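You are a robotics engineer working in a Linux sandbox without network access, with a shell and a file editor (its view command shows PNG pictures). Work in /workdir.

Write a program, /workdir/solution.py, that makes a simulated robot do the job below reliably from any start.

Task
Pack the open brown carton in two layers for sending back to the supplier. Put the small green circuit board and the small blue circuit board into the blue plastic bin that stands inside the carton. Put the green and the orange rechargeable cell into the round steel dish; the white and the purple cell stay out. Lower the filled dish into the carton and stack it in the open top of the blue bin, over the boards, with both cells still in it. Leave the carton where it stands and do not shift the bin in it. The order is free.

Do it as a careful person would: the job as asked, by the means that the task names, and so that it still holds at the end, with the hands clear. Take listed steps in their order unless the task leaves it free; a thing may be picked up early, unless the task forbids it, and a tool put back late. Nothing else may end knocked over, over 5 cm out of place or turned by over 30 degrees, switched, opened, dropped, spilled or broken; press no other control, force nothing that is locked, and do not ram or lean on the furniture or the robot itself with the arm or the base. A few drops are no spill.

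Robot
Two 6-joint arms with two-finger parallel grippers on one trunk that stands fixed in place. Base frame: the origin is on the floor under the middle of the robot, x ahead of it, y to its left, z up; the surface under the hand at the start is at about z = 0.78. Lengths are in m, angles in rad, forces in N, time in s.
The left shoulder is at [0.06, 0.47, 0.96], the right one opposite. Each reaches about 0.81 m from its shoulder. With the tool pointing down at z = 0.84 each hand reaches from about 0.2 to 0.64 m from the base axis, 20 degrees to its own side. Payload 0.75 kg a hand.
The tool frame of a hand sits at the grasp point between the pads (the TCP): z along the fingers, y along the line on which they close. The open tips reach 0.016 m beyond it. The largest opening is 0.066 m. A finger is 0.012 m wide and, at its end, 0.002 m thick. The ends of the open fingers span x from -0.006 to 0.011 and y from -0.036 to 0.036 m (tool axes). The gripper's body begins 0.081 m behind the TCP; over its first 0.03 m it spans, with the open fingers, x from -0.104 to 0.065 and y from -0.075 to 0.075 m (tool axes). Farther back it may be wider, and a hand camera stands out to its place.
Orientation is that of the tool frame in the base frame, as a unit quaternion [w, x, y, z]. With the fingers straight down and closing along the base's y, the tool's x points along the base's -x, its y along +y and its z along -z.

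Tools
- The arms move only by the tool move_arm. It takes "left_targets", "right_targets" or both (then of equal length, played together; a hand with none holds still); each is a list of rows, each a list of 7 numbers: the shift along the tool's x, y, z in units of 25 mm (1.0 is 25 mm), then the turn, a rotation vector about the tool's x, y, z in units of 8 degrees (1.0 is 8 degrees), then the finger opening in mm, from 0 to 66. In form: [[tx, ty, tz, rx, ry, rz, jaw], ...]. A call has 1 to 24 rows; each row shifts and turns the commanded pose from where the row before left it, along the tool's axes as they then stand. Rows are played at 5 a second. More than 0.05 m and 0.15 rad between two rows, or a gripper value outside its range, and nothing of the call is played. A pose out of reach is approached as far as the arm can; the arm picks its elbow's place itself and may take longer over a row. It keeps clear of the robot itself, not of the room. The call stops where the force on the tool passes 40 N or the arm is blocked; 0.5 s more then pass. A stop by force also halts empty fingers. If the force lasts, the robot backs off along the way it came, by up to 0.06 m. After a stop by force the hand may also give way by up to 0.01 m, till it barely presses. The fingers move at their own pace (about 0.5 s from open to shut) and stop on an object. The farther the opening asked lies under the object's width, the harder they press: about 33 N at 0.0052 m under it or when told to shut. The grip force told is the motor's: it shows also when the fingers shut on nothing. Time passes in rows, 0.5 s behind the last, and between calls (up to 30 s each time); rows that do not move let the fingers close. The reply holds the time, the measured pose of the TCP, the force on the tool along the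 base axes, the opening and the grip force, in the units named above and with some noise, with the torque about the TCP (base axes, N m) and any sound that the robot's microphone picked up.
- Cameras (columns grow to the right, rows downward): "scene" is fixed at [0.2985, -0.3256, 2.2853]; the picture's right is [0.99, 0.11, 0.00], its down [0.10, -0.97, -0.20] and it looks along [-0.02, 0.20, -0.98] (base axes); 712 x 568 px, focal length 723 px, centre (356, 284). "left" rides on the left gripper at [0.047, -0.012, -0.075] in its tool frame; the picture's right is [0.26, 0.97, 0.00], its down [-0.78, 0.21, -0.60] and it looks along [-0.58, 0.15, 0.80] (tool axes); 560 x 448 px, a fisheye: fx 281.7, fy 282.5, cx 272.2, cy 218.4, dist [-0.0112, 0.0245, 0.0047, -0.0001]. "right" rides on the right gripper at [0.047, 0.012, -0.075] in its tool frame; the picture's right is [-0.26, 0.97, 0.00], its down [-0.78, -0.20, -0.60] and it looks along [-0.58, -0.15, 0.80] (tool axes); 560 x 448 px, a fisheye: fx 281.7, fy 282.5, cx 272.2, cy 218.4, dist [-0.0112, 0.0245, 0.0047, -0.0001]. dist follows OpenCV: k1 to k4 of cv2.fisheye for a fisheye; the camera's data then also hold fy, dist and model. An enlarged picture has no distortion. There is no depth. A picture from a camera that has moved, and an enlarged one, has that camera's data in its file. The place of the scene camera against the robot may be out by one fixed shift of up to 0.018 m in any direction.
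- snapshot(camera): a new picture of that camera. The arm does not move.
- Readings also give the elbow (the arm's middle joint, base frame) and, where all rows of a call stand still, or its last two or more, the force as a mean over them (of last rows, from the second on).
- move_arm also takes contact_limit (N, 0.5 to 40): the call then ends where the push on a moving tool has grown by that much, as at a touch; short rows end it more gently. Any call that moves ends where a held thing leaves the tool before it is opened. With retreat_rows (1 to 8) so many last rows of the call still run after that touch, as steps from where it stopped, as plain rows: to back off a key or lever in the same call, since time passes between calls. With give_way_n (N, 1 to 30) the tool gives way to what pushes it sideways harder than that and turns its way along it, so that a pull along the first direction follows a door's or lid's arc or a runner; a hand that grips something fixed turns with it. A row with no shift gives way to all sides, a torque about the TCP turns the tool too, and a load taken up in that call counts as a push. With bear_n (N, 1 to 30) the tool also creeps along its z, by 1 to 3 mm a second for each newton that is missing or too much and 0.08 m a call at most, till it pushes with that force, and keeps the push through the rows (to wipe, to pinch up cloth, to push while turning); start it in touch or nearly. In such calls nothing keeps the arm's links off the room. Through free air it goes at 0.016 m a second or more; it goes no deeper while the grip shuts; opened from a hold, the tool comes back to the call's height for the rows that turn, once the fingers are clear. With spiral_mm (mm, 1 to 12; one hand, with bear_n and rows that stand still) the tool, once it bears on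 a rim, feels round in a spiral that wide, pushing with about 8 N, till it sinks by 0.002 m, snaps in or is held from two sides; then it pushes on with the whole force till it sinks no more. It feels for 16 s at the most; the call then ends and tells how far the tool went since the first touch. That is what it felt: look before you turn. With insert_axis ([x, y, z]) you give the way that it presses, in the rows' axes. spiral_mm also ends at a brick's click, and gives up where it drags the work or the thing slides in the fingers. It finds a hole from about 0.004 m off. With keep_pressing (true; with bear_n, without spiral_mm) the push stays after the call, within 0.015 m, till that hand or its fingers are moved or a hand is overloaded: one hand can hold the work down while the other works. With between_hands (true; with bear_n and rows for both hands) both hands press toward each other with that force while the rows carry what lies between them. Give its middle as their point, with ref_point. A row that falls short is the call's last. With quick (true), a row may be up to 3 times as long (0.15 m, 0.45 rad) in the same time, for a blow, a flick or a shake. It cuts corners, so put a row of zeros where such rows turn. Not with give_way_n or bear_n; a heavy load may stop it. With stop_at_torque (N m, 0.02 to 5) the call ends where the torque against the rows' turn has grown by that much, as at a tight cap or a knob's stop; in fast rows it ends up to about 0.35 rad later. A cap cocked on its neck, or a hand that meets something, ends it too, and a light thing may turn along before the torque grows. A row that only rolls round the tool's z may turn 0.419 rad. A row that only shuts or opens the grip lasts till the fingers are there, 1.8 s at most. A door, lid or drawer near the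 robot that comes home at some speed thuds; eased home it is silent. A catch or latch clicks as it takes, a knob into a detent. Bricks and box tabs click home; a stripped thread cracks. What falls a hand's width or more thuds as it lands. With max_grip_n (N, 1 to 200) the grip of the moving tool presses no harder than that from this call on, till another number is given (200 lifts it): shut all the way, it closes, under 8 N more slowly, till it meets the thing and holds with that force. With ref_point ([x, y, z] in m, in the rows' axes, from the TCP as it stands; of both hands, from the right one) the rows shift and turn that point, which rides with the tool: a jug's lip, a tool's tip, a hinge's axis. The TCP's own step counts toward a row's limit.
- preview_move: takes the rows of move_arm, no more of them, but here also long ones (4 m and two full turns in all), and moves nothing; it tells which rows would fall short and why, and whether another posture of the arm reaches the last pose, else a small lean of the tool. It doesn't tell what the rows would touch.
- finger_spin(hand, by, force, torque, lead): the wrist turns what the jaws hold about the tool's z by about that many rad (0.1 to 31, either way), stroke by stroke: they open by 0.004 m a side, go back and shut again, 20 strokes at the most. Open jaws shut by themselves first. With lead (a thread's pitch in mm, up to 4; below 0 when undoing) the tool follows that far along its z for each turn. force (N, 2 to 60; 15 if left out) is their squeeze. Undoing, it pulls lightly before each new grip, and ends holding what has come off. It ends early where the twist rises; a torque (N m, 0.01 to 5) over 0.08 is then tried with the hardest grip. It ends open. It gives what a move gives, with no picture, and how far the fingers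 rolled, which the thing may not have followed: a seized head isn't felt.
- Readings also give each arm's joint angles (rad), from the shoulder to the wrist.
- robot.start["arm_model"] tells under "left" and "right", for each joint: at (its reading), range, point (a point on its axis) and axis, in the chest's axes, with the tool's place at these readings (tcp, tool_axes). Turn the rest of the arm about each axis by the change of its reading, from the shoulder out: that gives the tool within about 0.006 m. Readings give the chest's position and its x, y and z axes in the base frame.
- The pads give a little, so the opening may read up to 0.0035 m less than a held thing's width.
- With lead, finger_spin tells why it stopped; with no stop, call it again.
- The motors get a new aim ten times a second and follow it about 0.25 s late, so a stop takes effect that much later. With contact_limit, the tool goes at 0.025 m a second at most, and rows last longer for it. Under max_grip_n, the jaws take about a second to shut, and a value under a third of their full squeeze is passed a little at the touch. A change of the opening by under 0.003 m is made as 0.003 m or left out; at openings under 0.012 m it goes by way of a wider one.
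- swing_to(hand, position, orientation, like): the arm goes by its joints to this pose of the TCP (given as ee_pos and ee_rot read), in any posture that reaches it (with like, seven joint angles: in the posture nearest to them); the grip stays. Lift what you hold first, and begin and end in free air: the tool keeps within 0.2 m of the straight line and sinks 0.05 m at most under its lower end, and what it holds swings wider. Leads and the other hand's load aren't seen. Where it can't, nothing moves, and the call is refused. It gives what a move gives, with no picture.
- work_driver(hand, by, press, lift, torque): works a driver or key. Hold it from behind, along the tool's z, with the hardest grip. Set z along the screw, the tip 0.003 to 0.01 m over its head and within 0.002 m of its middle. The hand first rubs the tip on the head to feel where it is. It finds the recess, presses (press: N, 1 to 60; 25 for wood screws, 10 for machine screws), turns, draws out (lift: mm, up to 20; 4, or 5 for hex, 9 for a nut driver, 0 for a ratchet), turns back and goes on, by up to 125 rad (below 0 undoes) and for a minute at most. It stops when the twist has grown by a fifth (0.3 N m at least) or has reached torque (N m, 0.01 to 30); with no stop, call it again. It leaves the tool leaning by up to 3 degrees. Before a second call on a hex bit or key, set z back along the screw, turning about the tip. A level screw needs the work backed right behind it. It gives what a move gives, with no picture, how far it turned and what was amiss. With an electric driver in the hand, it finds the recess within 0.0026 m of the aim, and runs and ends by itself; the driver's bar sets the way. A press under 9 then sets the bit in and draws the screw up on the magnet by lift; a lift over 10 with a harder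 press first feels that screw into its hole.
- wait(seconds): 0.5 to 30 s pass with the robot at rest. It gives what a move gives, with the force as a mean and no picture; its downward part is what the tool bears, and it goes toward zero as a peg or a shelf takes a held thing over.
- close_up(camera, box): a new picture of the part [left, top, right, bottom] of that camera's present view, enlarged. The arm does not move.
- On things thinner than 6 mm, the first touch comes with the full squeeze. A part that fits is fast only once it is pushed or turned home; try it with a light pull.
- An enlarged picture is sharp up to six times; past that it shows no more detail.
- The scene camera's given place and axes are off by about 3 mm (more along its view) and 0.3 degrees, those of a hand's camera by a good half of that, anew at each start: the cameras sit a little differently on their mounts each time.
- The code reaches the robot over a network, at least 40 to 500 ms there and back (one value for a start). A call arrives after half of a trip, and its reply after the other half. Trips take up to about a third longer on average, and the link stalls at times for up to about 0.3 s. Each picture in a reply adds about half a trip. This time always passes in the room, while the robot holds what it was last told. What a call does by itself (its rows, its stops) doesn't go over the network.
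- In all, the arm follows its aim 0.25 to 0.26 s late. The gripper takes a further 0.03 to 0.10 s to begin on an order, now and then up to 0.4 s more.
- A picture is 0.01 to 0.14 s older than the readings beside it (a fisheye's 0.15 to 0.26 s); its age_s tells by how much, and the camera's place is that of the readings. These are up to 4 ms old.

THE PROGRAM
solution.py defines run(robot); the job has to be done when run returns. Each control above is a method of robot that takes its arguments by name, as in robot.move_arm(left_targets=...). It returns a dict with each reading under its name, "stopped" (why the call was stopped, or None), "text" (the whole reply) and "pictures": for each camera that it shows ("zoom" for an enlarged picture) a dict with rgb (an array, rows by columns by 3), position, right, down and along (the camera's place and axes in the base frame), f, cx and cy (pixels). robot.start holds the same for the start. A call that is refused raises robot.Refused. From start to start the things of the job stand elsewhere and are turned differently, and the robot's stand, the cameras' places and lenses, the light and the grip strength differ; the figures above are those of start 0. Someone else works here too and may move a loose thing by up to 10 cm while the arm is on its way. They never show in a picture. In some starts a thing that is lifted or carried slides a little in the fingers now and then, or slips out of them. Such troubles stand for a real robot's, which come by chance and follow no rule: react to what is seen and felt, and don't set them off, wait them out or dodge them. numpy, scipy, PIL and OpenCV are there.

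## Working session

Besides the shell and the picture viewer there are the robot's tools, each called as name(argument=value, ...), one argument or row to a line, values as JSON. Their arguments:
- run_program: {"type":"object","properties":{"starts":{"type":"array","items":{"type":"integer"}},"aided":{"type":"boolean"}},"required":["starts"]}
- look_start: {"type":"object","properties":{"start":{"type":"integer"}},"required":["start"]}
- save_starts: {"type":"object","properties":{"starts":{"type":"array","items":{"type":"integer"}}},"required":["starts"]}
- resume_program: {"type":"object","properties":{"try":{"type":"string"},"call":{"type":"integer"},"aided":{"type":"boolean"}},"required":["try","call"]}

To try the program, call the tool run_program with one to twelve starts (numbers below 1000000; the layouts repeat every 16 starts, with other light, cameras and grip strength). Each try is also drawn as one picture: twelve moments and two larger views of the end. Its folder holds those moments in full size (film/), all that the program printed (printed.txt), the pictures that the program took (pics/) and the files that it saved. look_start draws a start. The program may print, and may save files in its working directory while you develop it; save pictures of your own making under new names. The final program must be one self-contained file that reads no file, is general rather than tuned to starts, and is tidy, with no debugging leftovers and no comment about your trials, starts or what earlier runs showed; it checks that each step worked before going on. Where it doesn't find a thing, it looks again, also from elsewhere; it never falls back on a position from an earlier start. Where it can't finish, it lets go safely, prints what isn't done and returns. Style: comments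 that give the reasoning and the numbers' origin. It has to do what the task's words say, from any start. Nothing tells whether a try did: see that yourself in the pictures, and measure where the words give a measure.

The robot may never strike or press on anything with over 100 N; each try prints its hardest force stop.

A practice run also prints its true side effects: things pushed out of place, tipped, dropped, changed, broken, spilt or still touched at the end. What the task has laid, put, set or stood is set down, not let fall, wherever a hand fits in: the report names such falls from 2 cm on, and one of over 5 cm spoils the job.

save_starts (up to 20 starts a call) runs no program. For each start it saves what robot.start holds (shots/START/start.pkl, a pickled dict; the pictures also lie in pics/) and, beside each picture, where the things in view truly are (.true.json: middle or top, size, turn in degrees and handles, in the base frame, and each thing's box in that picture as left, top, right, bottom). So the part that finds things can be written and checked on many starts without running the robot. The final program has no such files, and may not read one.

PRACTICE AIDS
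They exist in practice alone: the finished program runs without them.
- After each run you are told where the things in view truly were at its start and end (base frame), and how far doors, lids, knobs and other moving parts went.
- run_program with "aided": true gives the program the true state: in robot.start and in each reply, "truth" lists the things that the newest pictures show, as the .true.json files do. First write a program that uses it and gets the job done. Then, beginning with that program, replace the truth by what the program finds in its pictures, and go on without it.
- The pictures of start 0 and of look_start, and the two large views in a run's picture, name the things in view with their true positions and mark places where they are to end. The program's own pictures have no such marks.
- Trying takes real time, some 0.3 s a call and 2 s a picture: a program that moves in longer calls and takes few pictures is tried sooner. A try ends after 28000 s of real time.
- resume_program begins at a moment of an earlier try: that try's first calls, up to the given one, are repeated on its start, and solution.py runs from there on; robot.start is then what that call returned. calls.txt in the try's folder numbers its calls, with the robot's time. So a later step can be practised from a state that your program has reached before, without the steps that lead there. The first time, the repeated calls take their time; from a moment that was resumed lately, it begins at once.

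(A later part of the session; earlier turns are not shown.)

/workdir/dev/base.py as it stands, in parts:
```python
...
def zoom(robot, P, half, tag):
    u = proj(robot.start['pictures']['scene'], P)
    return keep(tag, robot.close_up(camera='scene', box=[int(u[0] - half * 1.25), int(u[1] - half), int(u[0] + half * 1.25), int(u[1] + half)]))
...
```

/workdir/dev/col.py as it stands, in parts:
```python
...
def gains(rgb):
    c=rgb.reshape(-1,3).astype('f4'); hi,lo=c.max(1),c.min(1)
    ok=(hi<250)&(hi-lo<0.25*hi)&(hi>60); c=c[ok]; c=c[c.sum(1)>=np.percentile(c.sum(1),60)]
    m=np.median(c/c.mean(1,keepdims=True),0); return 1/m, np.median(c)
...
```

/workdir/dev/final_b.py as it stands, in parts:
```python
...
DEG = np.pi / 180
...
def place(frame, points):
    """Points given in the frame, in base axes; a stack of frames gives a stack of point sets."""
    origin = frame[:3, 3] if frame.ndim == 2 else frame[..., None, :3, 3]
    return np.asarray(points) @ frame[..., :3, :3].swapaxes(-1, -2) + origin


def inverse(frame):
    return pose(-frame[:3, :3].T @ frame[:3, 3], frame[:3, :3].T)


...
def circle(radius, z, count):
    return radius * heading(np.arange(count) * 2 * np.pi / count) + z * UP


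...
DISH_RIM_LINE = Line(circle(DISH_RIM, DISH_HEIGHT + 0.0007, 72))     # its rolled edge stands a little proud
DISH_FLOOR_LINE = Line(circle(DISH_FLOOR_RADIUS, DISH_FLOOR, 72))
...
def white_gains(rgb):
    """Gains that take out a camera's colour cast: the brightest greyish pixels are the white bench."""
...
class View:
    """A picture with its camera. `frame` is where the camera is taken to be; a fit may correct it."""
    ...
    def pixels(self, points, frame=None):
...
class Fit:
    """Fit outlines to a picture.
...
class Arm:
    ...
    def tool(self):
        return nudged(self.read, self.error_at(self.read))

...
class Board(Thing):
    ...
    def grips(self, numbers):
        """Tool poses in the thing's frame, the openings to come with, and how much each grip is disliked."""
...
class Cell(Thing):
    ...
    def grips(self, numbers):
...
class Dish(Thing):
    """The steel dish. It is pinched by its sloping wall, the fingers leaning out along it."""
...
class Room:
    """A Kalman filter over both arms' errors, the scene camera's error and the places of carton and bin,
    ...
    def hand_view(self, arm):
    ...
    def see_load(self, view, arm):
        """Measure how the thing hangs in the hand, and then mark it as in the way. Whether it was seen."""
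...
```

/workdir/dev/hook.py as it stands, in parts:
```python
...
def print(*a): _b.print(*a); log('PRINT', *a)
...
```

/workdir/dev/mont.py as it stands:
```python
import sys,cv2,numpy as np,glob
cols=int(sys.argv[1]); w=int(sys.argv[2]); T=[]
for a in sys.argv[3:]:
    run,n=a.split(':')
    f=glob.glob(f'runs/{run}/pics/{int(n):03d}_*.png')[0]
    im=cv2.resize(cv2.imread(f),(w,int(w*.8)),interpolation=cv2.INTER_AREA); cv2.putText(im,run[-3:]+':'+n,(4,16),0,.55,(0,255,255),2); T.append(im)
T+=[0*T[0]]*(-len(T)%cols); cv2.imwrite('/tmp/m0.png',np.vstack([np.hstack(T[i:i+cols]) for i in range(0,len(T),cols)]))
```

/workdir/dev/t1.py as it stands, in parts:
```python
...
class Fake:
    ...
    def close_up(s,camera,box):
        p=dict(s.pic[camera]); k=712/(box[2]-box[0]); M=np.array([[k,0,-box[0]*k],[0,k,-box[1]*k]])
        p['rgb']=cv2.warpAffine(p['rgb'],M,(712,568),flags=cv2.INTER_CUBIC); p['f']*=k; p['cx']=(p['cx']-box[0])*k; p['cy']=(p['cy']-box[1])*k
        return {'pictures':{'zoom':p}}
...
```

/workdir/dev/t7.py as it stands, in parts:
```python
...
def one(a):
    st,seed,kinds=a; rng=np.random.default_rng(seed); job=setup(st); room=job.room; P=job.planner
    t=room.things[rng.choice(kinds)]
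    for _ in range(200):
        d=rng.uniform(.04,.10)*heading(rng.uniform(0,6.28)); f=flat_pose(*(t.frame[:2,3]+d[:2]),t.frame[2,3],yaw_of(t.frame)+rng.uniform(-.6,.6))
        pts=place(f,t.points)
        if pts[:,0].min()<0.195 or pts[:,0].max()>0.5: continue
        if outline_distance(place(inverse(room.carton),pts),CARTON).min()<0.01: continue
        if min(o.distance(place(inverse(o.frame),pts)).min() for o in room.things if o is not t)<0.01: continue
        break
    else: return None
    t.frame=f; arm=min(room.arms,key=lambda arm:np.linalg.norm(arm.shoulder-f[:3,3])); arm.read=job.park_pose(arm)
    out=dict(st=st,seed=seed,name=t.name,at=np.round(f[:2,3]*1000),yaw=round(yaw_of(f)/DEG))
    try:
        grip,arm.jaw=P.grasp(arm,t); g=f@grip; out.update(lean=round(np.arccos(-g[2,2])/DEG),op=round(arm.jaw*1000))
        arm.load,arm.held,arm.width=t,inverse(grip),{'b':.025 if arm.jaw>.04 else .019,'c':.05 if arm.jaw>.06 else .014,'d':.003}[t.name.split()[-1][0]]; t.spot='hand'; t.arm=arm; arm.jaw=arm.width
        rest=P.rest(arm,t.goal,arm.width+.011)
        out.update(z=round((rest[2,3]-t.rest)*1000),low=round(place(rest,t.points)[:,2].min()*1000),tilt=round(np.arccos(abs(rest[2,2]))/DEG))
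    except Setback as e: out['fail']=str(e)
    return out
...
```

```bash
cd /workdir; d=$(ls -d runs/043*); grep -E "green board|PRINT|plan|load|lowered|jaw|creep" $d/log.txt | cut -c1-220 | head -50
```

```text
 53.0 #8   locate green board bench True ['112:1.00'] [248.2 190.2 780. ] yaw -124 tilt 0.0 true [256. 199. 791.] yaw -124.0 tilt 0 z [0.78, 0.802]
 75.6 #21   locate green board bench True ['112:1.00'] [253.6 199.4 780. ] yaw -124 tilt 0.0 true [256. 199. 791.] yaw -124.0 tilt 0 z [0.78, 0.802]
 75.6 #22 plan take the green board [255.3 181.4 802.9] yaw -124 tilt 28.3 open 30 clear [35. 10.] strain -0.38
 86.5 #24   locate green board bench True ['34:1.00'] [254.  199.8 780. ] yaw -125 tilt 0.0 true [256. 199. 791.] yaw -124.0 tilt 0 z [0.78, 0.802]
 91.8 #27 creep [1.9 1.7 0.6]
 91.8 #28   locate green board bench True ['49:0.92'] [254.  200.2 780. ] yaw -124 tilt 0.0 true [256. 199. 791.] yaw -124.0 tilt 0 z [0.78, 0.802]
 95.0 #30 creep [0.9 1.1]
 96.3 #31 creep [2.3]
 96.3 #31 lowered [2.1 0.5 0.6] [3.1, -1.2, 4.5]
 98.0 #32 jaw 0 0.018
100.3 #34   load True ['47:0.91'] held [-21.6  12.8  14.4] [254.7 199.2 811.3] yaw -124 tilt 0.1 true [257. 198. 822.] yaw -124.0 tilt 0 z [0.811, 0.833]
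103.5 #36   load True ['47:0.98'] held [-21.4  12.7  14.6] [ 254.5  200.6 1005.6] yaw -124 tilt 0.2 true [ 256.  200. 1016.] yaw -124.0 tilt 0 z [1.005, 1.027]
103.5 #36 plan set the green board down [268.6 -37.1 836.1] yaw 177 tilt 25.3 open 29 clear [ 4.  40.5] strain -0.41
107.7 #38   load True ['48:0.98'] held [-20.9  12.7  14.3] [ 284.1  -32.4 1022.9] yaw -174 tilt 20.5 true [ 285.  -31. 1033.] yaw -174.0 tilt 20 z [1.007, 1.06]
119.1 #45 creep [4.9 5.2 1.9 0.7 5.5 0.3 0.8]
119.1 #46   load True ['47:0.98'] held [-21.3  12.7  14.5] [283.5 -29.4 902.8] yaw -175 tilt 18.2 true [284. -28. 913.] yaw -175.0 tilt 18 z [0.889, 0.938]
125.6 #50 creep [1.1 0.5 0.6 0.8]
125.6 #51   load False ['48:0.48', '47:0.51', '47:0.51', '40:0.42', '46:0.13', '43:0.12', '51:0.45', '41:0.56', '42:0.62', '43:0.26', '44:0.18', '45:0.22', '47:0.15', '35:0.29', '48:0.17', '41:0.49', '46:0.50', '42:0.57'
127.7 #52 creep [2.2]
129.0 #53 creep [2.3]
129.0 #53 lowered [-0.9 -0.4  2. ] [2.2, -2.9, 4.6]
131.1 #54 jaw 0.028999999999999998 0.0291
135.2 #57   locate green board bin True ['32:0.00', '27:0.15', '34:0.76', '34:0.76'] [285.6 -33.7 788. ] yaw -174 tilt 0.0 true [288. -34. 799.] yaw -174.0 tilt 0 z [0.788, 0.81]
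141.0 #63   locate green board bin True ['112:0.99'] [285.4 -33.1 788. ] yaw -174 tilt 0.0 true [288. -34. 799.] yaw -174.0 tilt 0 z [0.788, 0.81]
141.0 #64 PRINT Not done: the blue board is not in its place in the bin.
141.0 #64 PRINT Not done: the green cell is not in its place in the dish.
141.0 #64 PRINT Not done: the orange cell is not in its place in the dish.
141.0 #64 PRINT Not done: the dish is not in its place in the bin.
```

```bash
cd /workdir; sed -e 's/if outline_distance(place(inverse(room.carton),pts),CARTON).min()<0.01: continue/if not 0.015<outline_distance(place(inverse(room.carton),pts),CARTON).min()<0.06: continue/' dev/t7.py > dev/t8.py; time python3 dev/t8.py 400 01; python3 - <<'E'
import pickle
R=pickle.load(open('/tmp/mc.pkl','rb'))
for r in sorted([r for r in R if r.get('z',0)>19],key=lambda r:-r['z'])[:12]: print(r)
print(sum(r.get('z',0)>19 for r in R))
E
```

```text
233 fails 4
{'st': 9, 'seed': 169, 'name': 'blue board', 'at': array([402., 256.]), 'yaw': -83, 'lean': 45, 'op': 43, 'fail': 'the left hand has no room or reach to set the blue board down'}
{'st': 6, 'seed': 198, 'name': 'green board', 'at': array([262., 174.]), 'yaw': -153, 'fail': 'the left hand has no room or reach to take the green board'}
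{'st': 7, 'seed': 231, 'name': 'green board', 'at': array([326., 231.]), 'yaw': -143, 'lean': 35, 'op': 30, 'fail': 'the left hand has no room or reach to set the green board down'}
{'st': 6, 'seed': 326, 'name': 'green board', 'at': array([253., 194.]), 'yaw': -167, 'lean': 37, 'op': 30, 'fail': 'the left hand has no room or reach to set the green board down'}
op 30 28 z [ 4.  17.5 22.6 24. ] low [ 0.   5.  11.6 13. ] lean [ 0.   0.5 21.3 45. ]
op 43 201 z [ 7. 13. 16. 21.] low [0. 1. 3. 7.] lean [ 0.  0. 13. 22.]
{'st': 6, 'seed': 310, 'name': 'green board', 'at': array([261., 176.]), 'yaw': -110, 'lean': 22, 'op': 30, 'z': 24, 'low': 13, 'tilt': 16}
{'st': 7, 'seed': 327, 'name': 'green board', 'at': array([277., 227.]), 'yaw': -126, 'lean': 23, 'op': 30, 'z': 24, 'low': 13, 'tilt': 16}
{'st': 7, 'seed': 343, 'name': 'green board', 'at': array([268., 239.]), 'yaw': -135, 'lean': 17, 'op': 30, 'z': 24, 'low': 11, 'tilt': 17}
{'st': 6, 'seed': 6, 'name': 'green board', 'at': array([309., 181.]), 'yaw': -124, 'lean': 21, 'op': 30, 'z': 22, 'low': 13, 'tilt': 16}
{'st': 11, 'seed': 27, 'name': 'green board', 'at': array([345., 204.]), 'yaw': -144, 'lean': 9, 'op': 30, 'z': 21, 'low': 8, 'tilt': 16}
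{'st': 11, 'seed': 331, 'name': 'green board', 'at': array([309., 211.]), 'yaw': -127, 'lean': 15, 'op': 43, 'z': 21, 'low': 7, 'tilt': 15}
{'st': 7, 'seed': 391, 'name': 'green board', 'at': array([258., 239.]), 'yaw': -119, 'lean': 15, 'op': 30, 'z': 21, 'low': 8, 'tilt': 17}
{'st': 7, 'seed': 23, 'name': 'green board', 'at': array([262., 251.]), 'yaw': -143, 'lean': 10, 'op': 30, 'z': 20, 'low': 7, 'tilt': 16}
{'st': 11, 'seed': 107, 'name': 'green board', 'at': array([326., 203.]), 'yaw': -134, 'lean': 3, 'op': 30, 'z': 20, 'low': 8, 'tilt': 13}
{'st': 13, 'seed': 285, 'name': 'blue board', 'at': array([401., 310.]), 'yaw': -92, 'lean': 0, 'op': 30, 'z': 20, 'low': 5, 'tilt': 15}
{'st': 9, 'seed': 361, 'name': 'blue board', 'at': array([355., 260.]), 'yaw': -98, 'lean': 0, 'op': 30, 'z': 20, 'low': 5, 'tilt': 15}
{'st': 9, 'seed': 377, 'name': 'blue board', 'at': array([400., 261.]), 'yaw': -103, 'lean': 0, 'op': 30, 'z': 20, 'low': 5, 'tilt': 15}
13
real	1m45.077s
user	3m14.628s
sys	0m6.262s
```

```bash
cd /workdir; for s in 301 306 309; do echo $s; ls runs/042_start$s/pics | grep -E "right.png" | tail -18 | sed 's/_right.png//' | tr '\n' ' '; echo; done
```

```text
301
188 194 196 201 207 217 221 228 247 251 258 276 280 287 289 292 299 308 
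306
161 168 177 182 188 191 195 202 211 215 222 241 245 252 254 259 265 272 
309
162 169 178 183 189 192 196 203 212 216 223 242 246 253 255 260 266 273 
```

```bash
cd /workdir; python3 dev/mont.py 5 340 042_start301:{221,228,251,258,287} 042_start306:{211,215,222,245,252} 042_start309:{212,216,223,246,253}
```

```text
(no output)
```

View /tmp/m0.png

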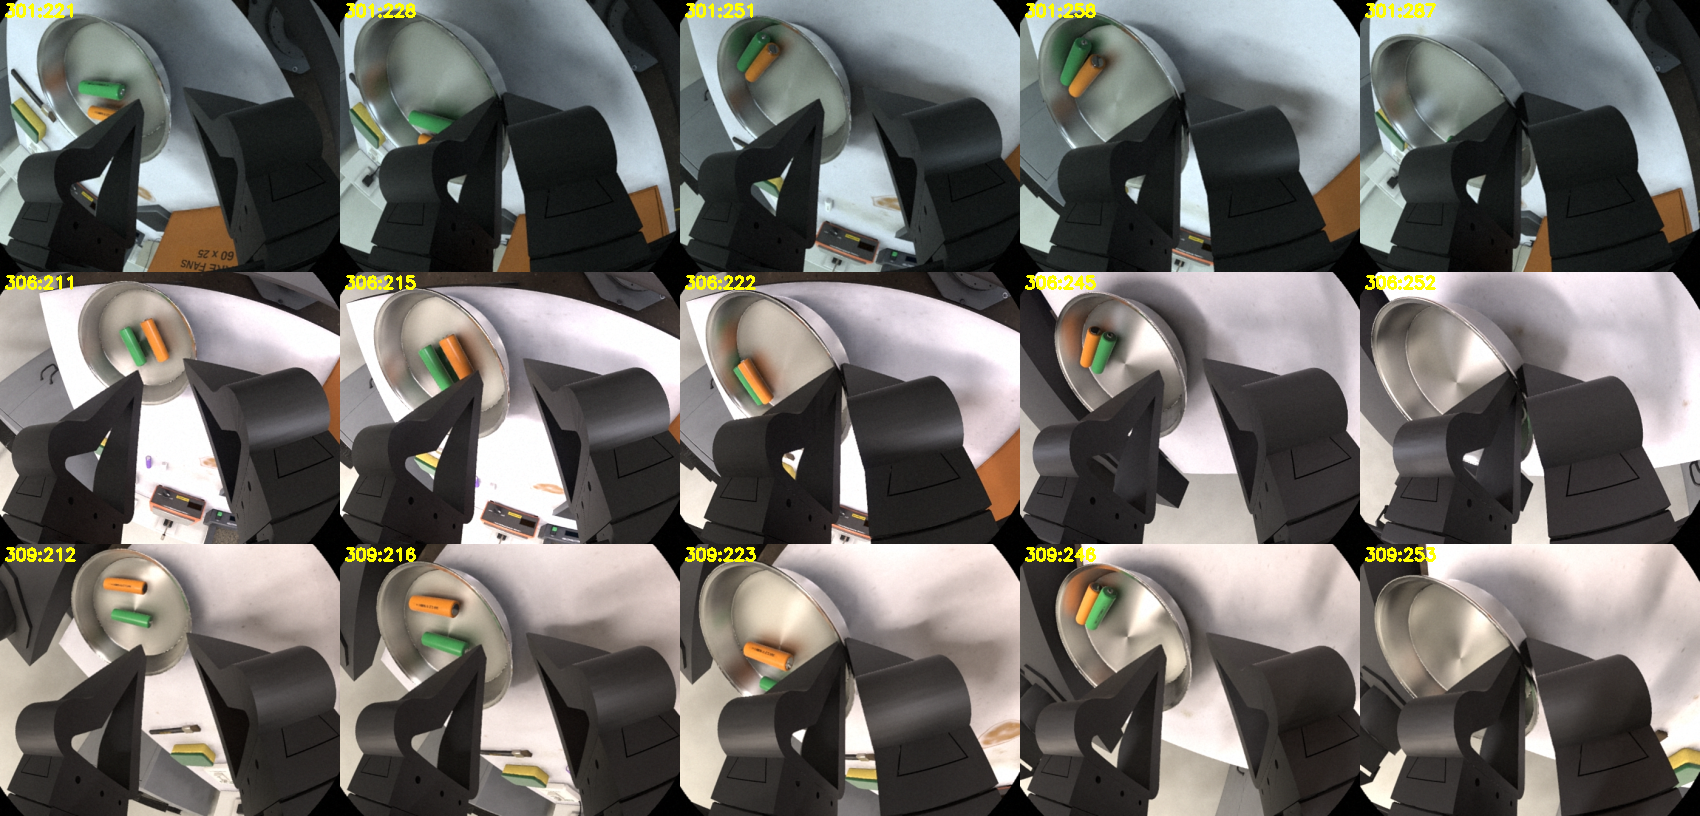

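```bash
cd /workdir; grep -c "does not hang" runs/03[03]*/printed.txt | grep -v ":0"; for d in runs/033*; do awk '/plan take the dish/{f=1} f&&/plan take the dish|jaw 0 |  load |lowered/{print; n++} n>=4{exit}' $d/log.txt | sed -E 's/ +/ /g; s/\[(.[0-9]+:[0-9.]+.,? ?)+\]//' | cut -c1-170 | awk 'NR==1{printf "%s %s %s %s |",$(NF-8),$(NF-7),$(NF-6),$(NF-5)} NR==2{printf "%s %s %s %s|",$4,$5,$6,$7} NR==3{printf " open %s |",$NF} NR==4{print}' ; done; for s in 301 306 309; do grep snapshot runs/042_start$s/calls.txt | awk '{printf "%s@%s ",$1,$2}' | cut -d' ' -f32-52; done
```

```text
runs/030_start109/printed.txt:1
runs/033_start130/printed.txt:3
tilt 21.1 open 26 |[-0.3 0.5 -0.3] [-0.4,| open 0.0029 |265.9 #192 load True  held [ -2.1 -55.5 53.2] [ 294.6 -303.7 807.7] yaw -1 tilt 3.6 true [ 292. -303. 830.] yaw 101.0 tilt 2 z [0.805, 0.855]
tilt 21.0 open 26 |[ 0.2 -0.1 -0.1]| open 0.0037 |276.1 #196 load True  held [ 0.7 -53.9 52.1] [ 293.7 -306.7 810.2] yaw 1 tilt 1.4 true [ 297. -304. 830.] yaw -176.0 tilt 2 z [0.806, 0.854]
tilt 21.0 open 26 |[ 0.1 -0.1 0.1]| open 0.0032 |299.8 #205 load True  held [ -1.6 -52.9 53.4] [ 325.4 -190. 808.4] yaw 2 tilt 1.8 true [ 328. -187. 829.] yaw -172.0 tilt 1 z [0.807, 0.852]
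tilt 21.0 open 26 |[-0.7 -0. 0.1] [3.7,| open 0.0028 |275.4 #190 load True  held [ -1.4 -53.2 53.7] [ 261.5 -251.6 807.2] yaw -1 tilt 2.0 true [ 270. -256. 829.] yaw 21.0 tilt 2 z [0.805, 0.852]
tilt 21.0 open 26 |[-0.4 0. -0.1] [4.0,| open 0.004 |349.4 #196 load True  held [ 1.7 -53.2 52.9] [ 277.7 -291.4 807.9] yaw 1 tilt 0.4 true [ 282. -291. 829.] yaw 153.0 tilt 0 z [0.807, 0.85]
tilt 21.0 open 26 |[-0.4 0.4 0.1] [0.0,| open 0.0038 |356.4 #230 load True  held [ 0. -54.5 53.7] [ 334.2 -230. 808.5] yaw 1 tilt 1.0 true [ 331. -226. 830.] yaw 92.0 tilt 1 z [0.808, 0.852]
tilt 21.2 open 26 |[ 0.9 -0.1 0.6]| open 0.0027 |293.6 #205 load True  held [ -1.8 -50.9 56.4] [ 289.3 -210.9 803. ] yaw 3 tilt 2.8 true [ 285. -210. 824.] yaw -82.0 tilt 3 z [0.798, 0.85]
tilt 21.0 open 26 |[-0.6 -0.4 1.2] [3.1,| open 0.0026 |317.9 #232 load True  held [ -2.5 -54.2 53.1] [ 261.8 -181.5 809.4] yaw 2 tilt 0.8 true [ 268. -179. 830.] yaw 13.0 tilt 1 z [0.808, 0.853]
21.2 open 26 clear |[ 0.3 -0.5 -0.2]| open 0.0029 |298.1 #195 load True  held [ 3.1 -55.2 54. ] [ 274.1 -314.1 807. ] yaw -0 tilt 1.1 true [ 274. -312. 830.] yaw -86.0 tilt 1 z [0.808, 0.852]
tilt 21.0 open 26 |[ 0.4 -1. -0.5]| open 0.004 |323.1 #201 load True  held [ 6.4 -53.3 52.1] [ 277.2 -256.3 808.8] yaw -0 tilt 0.2 true [ 277. -259. 830.] yaw -112.0 tilt 0 z [0.808, 0.852]
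tilt 21.2 open 26 |[ 0.1 -0.8 -1.| open 0.0037 |466.5 #279 load True  held [ 1.5 -55.1 57.3] [ 281.5 -338.1 804.2] yaw 0 tilt 1.9 true [ 273. -336. 827.] yaw 17.0 tilt 1 z [0.804, 0.85]
tilt 21.0 open 26 |[0.1 0.2 0.6] [3.4,| open 0.0025 |277.5 #192 load True  held [ 0.8 -53.6 52.1] [ 267. -227. 810.8] yaw 1 tilt 1.4 true [ 263. -232. 831.] yaw 7.0 tilt 2 z [0.808, 0.855]
138@210.4 146@220.7 148@224.6 155@232.1 159@237.2 165@245.8 167@248.9 171@254.2 177@262.7 179@266.8 186@273.8 190@279.0 196@287.4 207@304.5 214@311.4 218@316.7 224@324.9 234@341.6 241@348.4 245@353.5 251@361.8
134@214.9 140@224.7 142@228.1 149@235.8 153@241.4 159@250.2 161@254.5 165@260.3 171@270.1 173@273.7 180@280.8 184@286.6 190@295.4 201@313.4 208@320.9 212@326.6 218@335.2 220@339.9 224@356.1 230@364.8 236@374.5
137@217.6 143@226.3 145@230.0 152@238.5 156@243.7 162@252.0 164@255.9 168@261.4 174@270.0 176@273.7 183@280.4 187@285.7 193@294.0 204@311.2 211@318.1 215@323.4 221@331.8 223@336.4 227@350.4 233@359.1 239@367.2
```

```bash
cd /workdir; sed -n 184,190p runs/042_start306/calls.txt | tr '\n' ';'; cat > solution.py <<'E'
def run(robot):
    print({k: robot.start.get(k) for k in ('right_ee_pos', 'right_ee_rot', 'right_opening', 'right_grasp_force')})
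    r = robot.close_up(camera='right', box=[0, 0, 420, 336])
    for t in r.get('truth') or []:
        if t['name'] in ('steel parts dish',): print(t)
E
```

```text
184 286.6 s snapshot;185 288.4 s move_arm;186 289.7 s move_arm;187 291.2 s move_arm;188 292.9 s move_arm;189 295.2 s move_arm;190 295.4 s snapshot;
```

resume_program(
  try="042_start306",
  call=188,
  aided=true,
)

```text
start 306: the program ran to its end; ended at 293 s after 1 calls; force stops 0; side effects: screw dish is still touched; orange cell is still touched; picture: runs/044_start306/film.png
truly, at the start (base frame, m): green relay board middle [0.255, 0.315, 0.791], turned -40.0 degrees; repair bin middle [0.34, -0.001, 0.846], turned -86.0 degrees; burnt blue relay board middle [0.437, 0.321, 0.791], turned 167.0 degrees; green rechargeable cell middle [0.457, -0.245, 0.787], turned -63.0 degrees; screw dish top [0.27, -0.335, 0.794], turned 16.0 degrees; orange rechargeable cell middle [0.441, -0.401, 0.787], turned -179.0 degrees; steel parts dish middle [0.27, -0.335, 0.801], turned 16.0 degrees; open carton middle [0.34, 0.0, 0.87], turned -3.0 degrees; power transistor middle [0.506, 0.02, 0.782], turned -90.0 degrees; large blue capacitor middle [0.53, 0.17, 0.822], turned -90.0 degrees; yellow capacitor discharger middle [0.541, 0.085, 0.788], turned -90.0 degrees; power transistor middle [0.536, 0.02, 0.782], turned -90.0 degrees; fresh carbon filter cassette middle [0.55, -0.07, 0.787], turned -90.0 degrees; power transistor middle [0.566, 0.02, 0.782], turned -90.0 degrees
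truly, at the end (base frame, m): green relay board middle [0.283, -0.017, 0.799], turned -88.0 degrees; repair bin middle [0.34, -0.001, 0.846], turned -86.0 degrees; burnt blue relay board middle [0.389, 0.016, 0.799], turned 95.0 degrees; green rechargeable cell middle [0.255, -0.301, 0.801], turned -65.0 degrees; screw dish top [0.271, -0.334, 0.795], turned 17.0 degrees; orange rechargeable cell middle [0.248, -0.289, 0.801], turned -63.0 degrees; steel parts dish middle [0.271, -0.334, 0.802], turned 17.0 degrees; open carton middle [0.34, 0.0, 0.87], turned -3.0 degrees; flux brush middle [0.495, -0.453, 0.784], turned -90.0 degrees; red probe lead middle [0.337, 0.684, 0.787]; white rechargeable cell middle [0.58, -0.29, 0.787], turned -90.0 degrees; purple rechargeable cell middle [0.58, -0.33, 0.787], turned -90.0 degrees; black probe lead middle [0.36, 0.711, 0.79]; fresh carbon filter cassette middle [0.55, -0.07, 0.787], turned -90.0 degrees; sponge middle [0.59, -0.45, 0.796]; power transistor middle [0.506, 0.02, 0.782], turned -90.0 degrees
truly, parts that move: multimeter dial turns from 0 (shut) to 120 (open) degrees: 0 at the start, 0 to 0 on the way, 0 at the end; test fan rotor turns from 0 (shut) to 360 (open) degrees: 0 at the start, 0 to 0 on the way, 0 at the end; preheater dial turns from 0 (shut) to 140 (open) degrees: 0 at the start, 0 to 0 on the way, 0 at the end
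{'right_ee_pos': [0.2545, -0.2754, 0.8112], 'right_ee_rot': [0.018, -0.16, 0.968, -0.194], 'right_opening': 0.0039, 'right_grasp_force': 23.0}
{'name': 'steel parts dish', 'centre': [0.271, -0.334, 0.802], 'size': [0.15, 0.146, 0.042], 'yaw': 17.0, 'tilt': 2, 'foot_top_z': [0.779, 0.826]}
```

resume_program(
  try="042_start306",
  call=189,
  aided=true,
)

```text
start 306: the program ran to its end; ended at 296 s after 1 calls; force stops 0; side effects: screw dish is still touched; picture: runs/045_start306/film.png
truly, at the start (base frame, m): green relay board middle [0.255, 0.315, 0.791], turned -40.0 degrees; repair bin middle [0.34, -0.001, 0.846], turned -86.0 degrees; burnt blue relay board middle [0.437, 0.321, 0.791], turned 167.0 degrees; green rechargeable cell middle [0.457, -0.245, 0.787], turned -63.0 degrees; screw dish top [0.27, -0.335, 0.794], turned 16.0 degrees; orange rechargeable cell middle [0.441, -0.401, 0.787], turned -179.0 degrees; steel parts dish middle [0.27, -0.335, 0.801], turned 16.0 degrees; open carton middle [0.34, 0.0, 0.87], turned -3.0 degrees; power transistor middle [0.506, 0.02, 0.782], turned -90.0 degrees; large blue capacitor middle [0.53, 0.17, 0.822], turned -90.0 degrees; yellow capacitor discharger middle [0.541, 0.085, 0.788], turned -90.0 degrees; power transistor middle [0.536, 0.02, 0.782], turned -90.0 degrees; fresh carbon filter cassette middle [0.55, -0.07, 0.787], turned -90.0 degrees; power transistor middle [0.566, 0.02, 0.782], turned -90.0 degrees
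truly, at the end (base frame, m): green relay board middle [0.283, -0.017, 0.799], turned -88.0 degrees; repair bin middle [0.34, -0.001, 0.846], turned -86.0 degrees; burnt blue relay board middle [0.389, 0.016, 0.799], turned 95.0 degrees; green rechargeable cell middle [0.257, -0.304, 0.827], turned 131.0 degrees; screw dish top [0.272, -0.335, 0.821], turned 18.0 degrees; orange rechargeable cell middle [0.248, -0.29, 0.827], turned -62.0 degrees; steel parts dish middle [0.272, -0.334, 0.828], turned 18.0 degrees; open carton middle [0.34, 0.0, 0.87], turned -3.0 degrees; flux brush middle [0.495, -0.453, 0.784], turned -90.0 degrees; red probe lead middle [0.337, 0.684, 0.787]; white rechargeable cell middle [0.58, -0.29, 0.787], turned -90.0 degrees; purple rechargeable cell middle [0.58, -0.33, 0.787], turned -90.0 degrees; black probe lead middle [0.36, 0.711, 0.79]; fresh carbon filter cassette middle [0.55, -0.07, 0.787], turned -90.0 degrees; sponge middle [0.59, -0.45, 0.796]; power transistor middle [0.506, 0.02, 0.782], turned -90.0 degrees
{'right_ee_pos': [0.2542, -0.2764, 0.8374], 'right_ee_rot': [0.019, -0.157, 0.968, -0.194], 'right_opening': 0.0039, 'right_grasp_force': 23.3}
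{'name': 'steel parts dish', 'centre': [0.272, -0.335, 0.828], 'size': [0.15, 0.146, 0.042], 'yaw': 18.0, 'tilt': 1, 'foot_top_z': [0.806, 0.849]}
```

resume_program(
  try="042_start306",
  call=169,
  aided=true,
)

```text
start 306: the program ran to its end; ended at 269 s after 1 calls; force stops 0; side effects: none; picture: runs/046_start306/film.png
truly, at the start (base frame, m): green relay board middle [0.255, 0.315, 0.791], turned -40.0 degrees; repair bin middle [0.34, -0.001, 0.846], turned -86.0 degrees; burnt blue relay board middle [0.437, 0.321, 0.791], turned 167.0 degrees; green rechargeable cell middle [0.457, -0.245, 0.787], turned -63.0 degrees; screw dish top [0.27, -0.335, 0.794], turned 16.0 degrees; orange rechargeable cell middle [0.441, -0.401, 0.787], turned -179.0 degrees; steel parts dish middle [0.27, -0.335, 0.801], turned 16.0 degrees; open carton middle [0.34, 0.0, 0.87], turned -3.0 degrees; power transistor middle [0.506, 0.02, 0.782], turned -90.0 degrees; large blue capacitor middle [0.53, 0.17, 0.822], turned -90.0 degrees; yellow capacitor discharger middle [0.541, 0.085, 0.788], turned -90.0 degrees; power transistor middle [0.536, 0.02, 0.782], turned -90.0 degrees; fresh carbon filter cassette middle [0.55, -0.07, 0.787], turned -90.0 degrees; power transistor middle [0.566, 0.02, 0.782], turned -90.0 degrees
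truly, at the end (base frame, m): green relay board middle [0.283, -0.017, 0.799], turned -88.0 degrees; repair bin middle [0.34, -0.001, 0.846], turned -86.0 degrees; burnt blue relay board middle [0.389, 0.016, 0.799], turned 95.0 degrees; green rechargeable cell middle [0.274, -0.339, 0.801], turned -62.0 degrees; screw dish top [0.27, -0.335, 0.794], turned 16.0 degrees; orange rechargeable cell middle [0.26, -0.312, 0.801], turned 118.0 degrees; steel parts dish middle [0.27, -0.335, 0.801], turned 16.0 degrees; flux brush middle [0.495, -0.453, 0.784], turned -90.0 degrees; open carton middle [0.34, 0.0, 0.87], turned -3.0 degrees; red probe lead middle [0.337, 0.684, 0.787]; white rechargeable cell middle [0.58, -0.29, 0.787], turned -90.0 degrees; purple rechargeable cell middle [0.58, -0.33, 0.787], turned -90.0 degrees; black probe lead middle [0.36, 0.711, 0.79]; sponge middle [0.59, -0.45, 0.796]; fresh carbon filter cassette middle [0.55, -0.07, 0.787], turned -90.0 degrees; power transistor middle [0.506, 0.02, 0.782], turned -90.0 degrees
truly, parts that move: multimeter dial turns from 0 (shut) to 120 (open) degrees: 0 at the start, 0 to 0 on the way, 0 at the end; test fan rotor turns from 0 (shut) to 360 (open) degrees: 0 at the start, 0 to 0 on the way, 0 at the end; preheater dial turns from 0 (shut) to 140 (open) degrees: 0 at the start, 0 to 0 on the way, 0 at the end
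{'right_ee_pos': [0.2585, -0.3112, 0.8427], 'right_ee_rot': [-0.013, -0.244, 0.97, -0.002], 'right_opening': 0.024, 'right_grasp_force': 0.1}
{'name': 'steel parts dish', 'centre': [0.27, -0.335, 0.801], 'size': [0.15, 0.146, 0.042], 'yaw': 16.0, 'tilt': 0, 'foot_top_z': [0.78, 0.822]}
```

resume_program(
  try="042_start306",
  call=170,
  aided=true,
)

```text
start 306: the program ran to its end; ended at 270 s after 1 calls; force stops 0; side effects: none; picture: runs/047_start306/film.png
truly, at the start (base frame, m): green relay board middle [0.255, 0.315, 0.791], turned -40.0 degrees; repair bin middle [0.34, -0.001, 0.846], turned -86.0 degrees; burnt blue relay board middle [0.437, 0.321, 0.791], turned 167.0 degrees; green rechargeable cell middle [0.457, -0.245, 0.787], turned -63.0 degrees; screw dish top [0.27, -0.335, 0.794], turned 16.0 degrees; orange rechargeable cell middle [0.441, -0.401, 0.787], turned -179.0 degrees; steel parts dish middle [0.27, -0.335, 0.801], turned 16.0 degrees; open carton middle [0.34, 0.0, 0.87], turned -3.0 degrees; power transistor middle [0.506, 0.02, 0.782], turned -90.0 degrees; large blue capacitor middle [0.53, 0.17, 0.822], turned -90.0 degrees; yellow capacitor discharger middle [0.541, 0.085, 0.788], turned -90.0 degrees; power transistor middle [0.536, 0.02, 0.782], turned -90.0 degrees; fresh carbon filter cassette middle [0.55, -0.07, 0.787], turned -90.0 degrees; power transistor middle [0.566, 0.02, 0.782], turned -90.0 degrees
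truly, at the end (base frame, m): green relay board middle [0.283, -0.017, 0.799], turned -88.0 degrees; repair bin middle [0.34, -0.001, 0.846], turned -86.0 degrees; burnt blue relay board middle [0.389, 0.016, 0.799], turned 95.0 degrees; green rechargeable cell middle [0.274, -0.339, 0.801], turned -62.0 degrees; screw dish top [0.27, -0.335, 0.794], turned 16.0 degrees; orange rechargeable cell middle [0.26, -0.312, 0.801], turned 118.0 degrees; steel parts dish middle [0.27, -0.335, 0.801], turned 16.0 degrees; flux brush middle [0.495, -0.453, 0.784], turned -90.0 degrees; open carton middle [0.34, 0.0, 0.87], turned -3.0 degrees; red probe lead middle [0.337, 0.684, 0.787]; black probe lead middle [0.36, 0.711, 0.79]; white rechargeable cell middle [0.58, -0.29, 0.787], turned -90.0 degrees; purple rechargeable cell middle [0.58, -0.33, 0.787], turned -90.0 degrees; sponge middle [0.59, -0.45, 0.796]; fresh carbon filter cassette middle [0.55, -0.07, 0.787], turned -90.0 degrees; power transistor middle [0.506, 0.02, 0.782], turned -90.0 degrees
{'right_ee_pos': [0.2577, -0.311, 0.8988], 'right_ee_rot': [-0.012, -0.244, 0.97, 0.001], 'right_opening': 0.024, 'right_grasp_force': 0.1}
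{'name': 'steel parts dish', 'centre': [0.27, -0.335, 0.801], 'size': [0.15, 0.146, 0.042], 'yaw': 16.0, 'tilt': 0, 'foot_top_z': [0.78, 0.822]}
```

```bash
cd /workdir; sed -n 1,30p dev/t1.py | cut -c1-220; grep -n "^PADS\|^PAD_X\|^TIP" parts/p2.py; grep -n "DISH_RIM_LINE =\|DISH_FLOOR_LINE =" parts/p2.py
```

```text
exec(open('/workdir/dev/lib.py').read())
class Fake:
    Refused=RuntimeError
    def __init__(s,start): s.start=start; s.pic=start['pictures']
    def snapshot(s,camera): return {'pictures':{camera:s.pic[camera]}}
    def close_up(s,camera,box):
        p=dict(s.pic[camera]); k=712/(box[2]-box[0]); M=np.array([[k,0,-box[0]*k],[0,k,-box[1]*k]])
        p['rgb']=cv2.warpAffine(p['rgb'],M,(712,568),flags=cv2.INTER_CUBIC); p['f']*=k; p['cx']=(p['cx']-box[0])*k; p['cy']=(p['cy']-box[1])*k
        return {'pictures':{'zoom':p}}
def err(a,b,n):
    e=change_between(b,a); y=e[5]/DEG
    if 'cell' in n: y=(y+90)%180-90
    return '%s(%.0f %.0f %.0f)'%(''.join(w[0] for w in n.split()),e[0]*1000,e[1]*1000,0 if n=='dish' else y)
if __name__=='__main__':
  for st in (2,5,13):
    log=pickle.load(open(f'/workdir/runs/007_start{st}/log.pkl','rb')); S=log[0][1]; T=true_frames(S['truth']); R=Fake(S); room=Room(R)
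    sc=[r for t,r in log if t=='show'][0]; true_frames(sc['truth'],T); R.pic=sc['pictures']
    t0=time.time(); whole=room.scene_view(); ok=room.find_boxes(whole); print(st,ok,err(room.carton,T['carton'],'carton'),err(room.bin,T['bin'],'bin'),time.time()-t0)
    for th in room.things[::-1]:
        t0=time.time(); c=room.candidates(whole,th,'bench'); ok=False
        for f in c:
            ok=room.locate(room.scene_view(whole,f[:3,3],0.11),th,'bench',f[:3,3],False)
            if ok: break
        print('  ',th.name,[err(f,T[th.name],th.name) for f in c],ok and err(th.frame,T[th.name],th.name),'%.1fs'%(time.time()-t0))
    for tag,r in log:
        if 'left_ee_pos' in r: last=r
        true_frames(r['truth'],T)
        if not tag.startswith('pic'): continue
        arm=room.arms[tag[4:]=='right']; arm.note(last); R.pic=r['pictures']; t0=time.time()
        v=room.hand_view(arm); out=[room.see_boxes(v) and err(room.carton,T['carton'],'carton')]
100:TIP = 0.016             # the fingertips reach this far beyond the TCP
101:PAD_X = 0.004           # the middle of the pads lies this far off the TCP along the tool's x
102:PADS = pose((PAD_X, 0, TIP - 0.005))    # a load turns about this point when it swings
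93:DISH_RIM_LINE = Line(circle(DISH_RIM, DISH_HEIGHT + 0.0007, 72))     # its rolled edge stands a little proud
94:DISH_FLOOR_LINE = Line(circle(DISH_FLOOR_RADIUS, DISH_FLOOR, 72))
```

```bash
cd /workdir; cat dev/lib.py | head -5 | cut -c1-200; cat > dev/t9.py <<'E'
exec(open('/workdir/dev/t1.py').read().split("if __name__")[0])
import glob
S=pickle.load(open('/workdir/shots/0/start.pkl','rb'))
def pic(run,n,cam='right'):
    b=f'/workdir/runs/{run}/pics/{n:03d}_{cam}'; p=json.load(open(b+'.json')); p['rgb']=cv2.imread(b+'.png')[...,::-1].copy(); return p
def hold(run,n,pitch=None,depth=.027,verbose=True):
    R=Fake(S); room=Room(R); arm=room.arms[1]
    mount=inverse(arm.read)@View(S['pictures']['right'],np.ones(3)).frame
    room.gains['right']=white_gains(pic(run,0)['rgb'])
    def show(n,op):
        p=pic(run,n); R.pic={'right':p}; arm.read=View(p,np.ones(3)).frame@inverse(mount); arm.opening=op; return room.hand_view(arm)
    for f in sorted(glob.glob(f'/workdir/runs/{run}/pics/*_right.png'))[1:4]:
        if arm.mount is None: show(int(os.path.basename(f)[:3]),.0659)
    arm.load=room.dish; view=show(n,.0035)
    if pitch is None:
        pitch=np.arcsin(arm.tool[2,0]/np.cos(Dish.slope)); pitch*=abs(pitch)>6*DEG
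    G=[room.dish.grips(np.array([[0,f,p,depth]]))[0][0] for f in (0,1) for p in (pitch,-pitch)]
    arm.grip=max(G,key=lambda g:(arm.tool@inverse(g))[2,2]); arm.held=inverse(arm.grip)
    fits=[]; fi=Fit.__init__
    def f2(s,*a,**k): fi(s,*a,**k); fits.append(s)
    Fit.__init__=f2; seen=room.see_load(view,arm); Fit.__init__=fi
    sl=arm.slide
    if verbose: print(run,n,'pitch %.0f'%(pitch/DEG),seen,'slide',np.round(sl[:3]*1000,1),np.round(sl[3:]/DEG,1),' '.join('%.2f'%f.share for f in fits), [np.round(f.found,2) for f in fits[:2]])
    im=R.pic['right']['rgb'][...,::-1].copy(); im=cv2.resize(im,None,fx=2,fy=2)
    for L in (DISH_RIM_LINE,DISH_FLOOR_LINE):
        for q in view.pixels(place(arm.tool@arm.held,L.ends[:,0])): cv2.circle(im,tuple(int(v) for v in q*2+.5),2,(0,0,255),-1)
    return im[:640,:680],seen,sl,fits
import os
if __name__=='__main__':
    T=[hold(a.split(':')[0],int(a.split(':')[1]))[0] for a in sys.argv[1:]]
    cv2.imwrite('/tmp/m0.png',cv2.resize(np.hstack(T[:4]),None,fx=.62,fy=.62,interpolation=cv2.INTER_AREA))
E
python3 dev/t9.py 042_start301:{228,258} 042_start306:222 042_start309:223 042_start301:287 042_start306:252 042_start309:253
```

```text
import pickle, glob, json, sys, time
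for _p in sorted(glob.glob('/workdir/parts/p[0-9]*.py')): exec(compile(open(_p).read(), _p, 'exec'))
np.set_printoptions(precision=1, suppress=True, linewidth=170)
def q2m(q): return Rotation.from_quat([q[1], q[2], q[3], q[0]]).as_matrix()
NAMES={'open carton':'carton','repair bin':'bin','green relay board':'green board','burnt blue relay board':'blue board','green rechargeable cell':'green cell','orange rechargeable cell':'orange cell'
042_start301 228 pitch 0 True slide [ 2.9 -0.5  9.4] [1.5 0.1 1.6] 0.65 0.92 [array([0.6, 0.8]), array([0.9, 1. ])]
042_start301 258 pitch 0 True slide [ 1.5 -0.9  9.2] [ 1.6 -3.5  0.8] 0.35 0.79 0.80 0.79 0.66 0.50 0.44 0.58 0.40 0.64 0.22 0.46 0.14 0.35 0.51 0.53 0.34 0.43 0.13 0.35 [array([0.2, 0.6]), array([1. , 0.5])]
042_start306 222 pitch 0 True slide [-0.9  0.2 14.4] [-2.  -0.1 -0.7] 0.30 0.40 0.66 0.87 0.87 0.87 0.33 0.42 0.40 0.57 0.23 0.72 0.26 0.36 0.38 0.66 0.31 0.51 0.21 0.36 [array([0.2, 0.5]), array([0.4, 0.5])]
042_start309 223 pitch 0 True slide [-0.1  0.8 10.1] [ 0.7 -0.1 -0.4] 0.41 0.93 [array([0.2, 0.8]), array([1. , 0.8])]
042_start301 287 pitch 0 True slide [-4.5  0.   3. ] [ 1.2  3.3 -3.1] 0.43 0.87 0.89 0.56 0.40 0.26 0.46 0.87 0.36 0.61 0.51 0.34 0.15 0.16 0.58 0.57 0.29 0.21 0.26 0.18 [array([0.4, 0.5]), array([0.9, 0.8])]
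042_start306 252 pitch -0 True slide [-2.9  1.   0.6] [ 1.1  0.4 -2.4] 0.60 0.99 [array([0.6, 0.7]), array([1., 1.])]
042_start309 253 pitch 0 True slide [-4.4  0.9  1.7] [ 1.2 -0.1 -3.6] 0.47 0.95 [array([0.5, 0.5]), array([0.9, 1. ])]
```

View /tmp/m0.png

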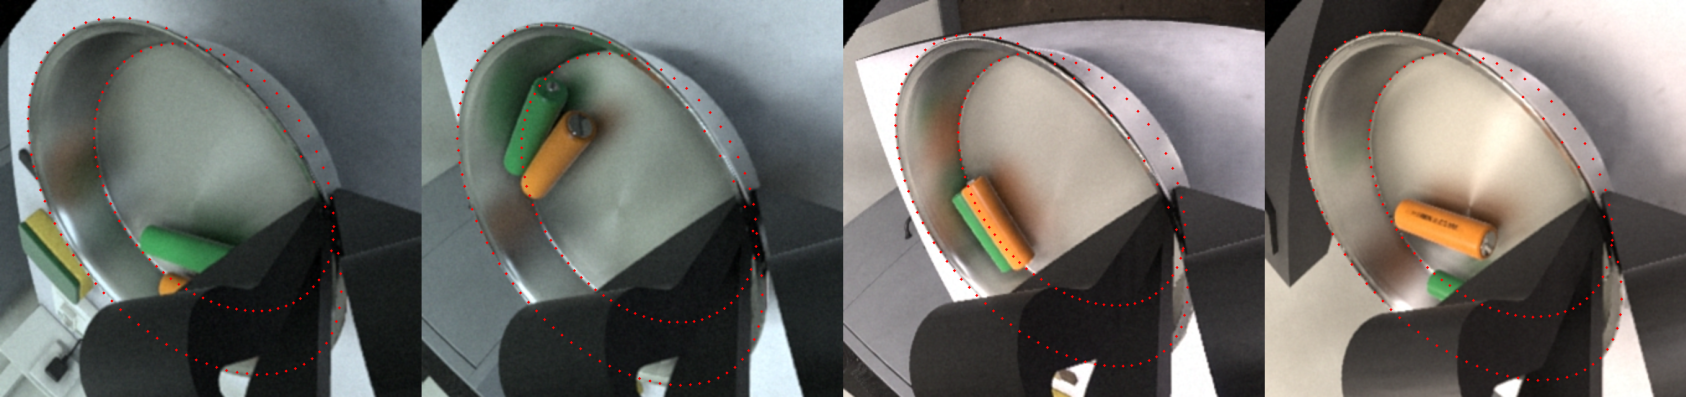

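```bash
cd /workdir; python3 - <<'E'
exec(open('/workdir/dev/t9.py').read().split("if __name__=='__main__':\n    T=")[0])
R=Fake(S); room=Room(R); arm=room.arms[1]; mount=inverse(arm.read)@View(S['pictures']['right'],np.ones(3)).frame
for run,ns in (('042_start306',(202,211,215,222,241,245,252)),('042_start309',(216,223,246,253)),('042_start301',(221,228,251,258,280,287))):
    for n in ns:
        t=View(pic(run,n),np.ones(3)).frame@inverse(mount); print(run[-3:],n,t[:3,3]*1000,'fingers',np.round(t[:3,2]*100))
E
sed -n 160,222p runs/042_start306/calls.txt | grep -v close_up | sed 's/ s move_arm/m/; s/ s snapshot/S/' | tr '\n' ';'; ls runs/042_start306/pics | grep png | sed -n '/^19[0-9]/,/^253/p' | sed 's/.png//' | tr '\n' ' '
```

```text
306 202 [ 258.9 -311.6  898.6] fingers [  -2.   -0. -100.]
306 211 [ 248.6 -271.5  900.1] fingers [ 10. -38. -92.]
306 215 [ 251.  -266.3  841.6] fingers [ 10. -37. -92.]
306 222 [ 254.9 -276.8  837.7] fingers [ 10. -37. -92.]
306 241 [ 346.5 -370.3  899. ] fingers [-38.  10. -92.]
306 245 [ 352.1 -364.4  843.6] fingers [-39.  12. -92.]
306 252 [ 339.  -363.2  840.4] fingers [-37.  11. -92.]
309 216 [ 292.2 -206.6  841.8] fingers [-19. -31. -93.]
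309 223 [ 289.8 -217.3  838.5] fingers [-19. -29. -94.]
309 246 [ 337.7 -247.6  841.8] fingers [-37.  -8. -92.]
309 253 [ 326.8 -251.   841. ] fingers [-36.  -8. -93.]
301 221 [ 261.9 -199.4  838. ] fingers [ 25. -21. -94.]
301 228 [ 270.7 -206.8  835.6] fingers [ 23. -20. -95.]
301 251 [ 298.3 -171.6  839.5] fingers [  5. -34. -94.]
301 258 [ 303.7 -180.5  837.3] fingers [  5. -33. -94.]
301 280 [ 259.6 -207.9  836.9] fingers [ 24. -21. -95.]
301 287 [ 270.4 -214.1  836.3] fingers [ 24. -21. -95.]
160 254.2m;161 254.5S;162 256.5m;163 258.3m;164 260.1m;165 260.3S;166 262.2m;167 263.7m;168 266.1m;169 268.6m;170 269.9m;171 270.1S;172 273.5m;173 273.7S;179 280.6m;180 280.8S;181 282.9m;182 284.6m;183 286.3m;184 286.6S;185 288.4m;186 289.7m;187 291.2m;188 292.9m;189 295.2m;190 295.4S;191 297.2m;192 298.7m;193 300.2m;194 301.7m;195 303.2m;196 304.3m;197 305.5m;198 307.1m;199 309.5m;200 313.3m;201 313.4S;207 320.7m;208 320.9S;209 322.9m;210 324.7m;211 326.4m;212 326.6S;213 328.4m;214 329.6m;215 331.0m;216 332.7m;217 335.0m;218 335.2S;219 339.7m;220 339.9S;221 346.1m;222 351.6m;191_right 195_right 202_right 204_scene 205_zoom 206_zoom 207_zoom 208_zoom 209_zoom 211_right 215_right 222_right 234_scene 235_zoom 236_zoom 237_zoom 238_zoom 239_zoom 241_right 245_right 252_right 254_right 259_right 265_right 272_right 274_scene 275_zoom 276_zoom 277_zoom 
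```

```bash
cd /workdir; ls runs/045_start306/pics; python3 - <<'E'
import cv2,glob,numpy as np
a=cv2.imread('runs/042_start306/pics/222_right.png')[:336,:420]
T=[cv2.resize(a,(500,400))]+[cv2.resize(cv2.imread(glob.glob(f'runs/{r}_start306/pics/*zoom.png')[-1]),(500,400)) for r in ('044','045')]
cv2.imwrite('/tmp/m0.png',np.hstack(T))
E
```

```text
226_zoom.json
226_zoom.png
```

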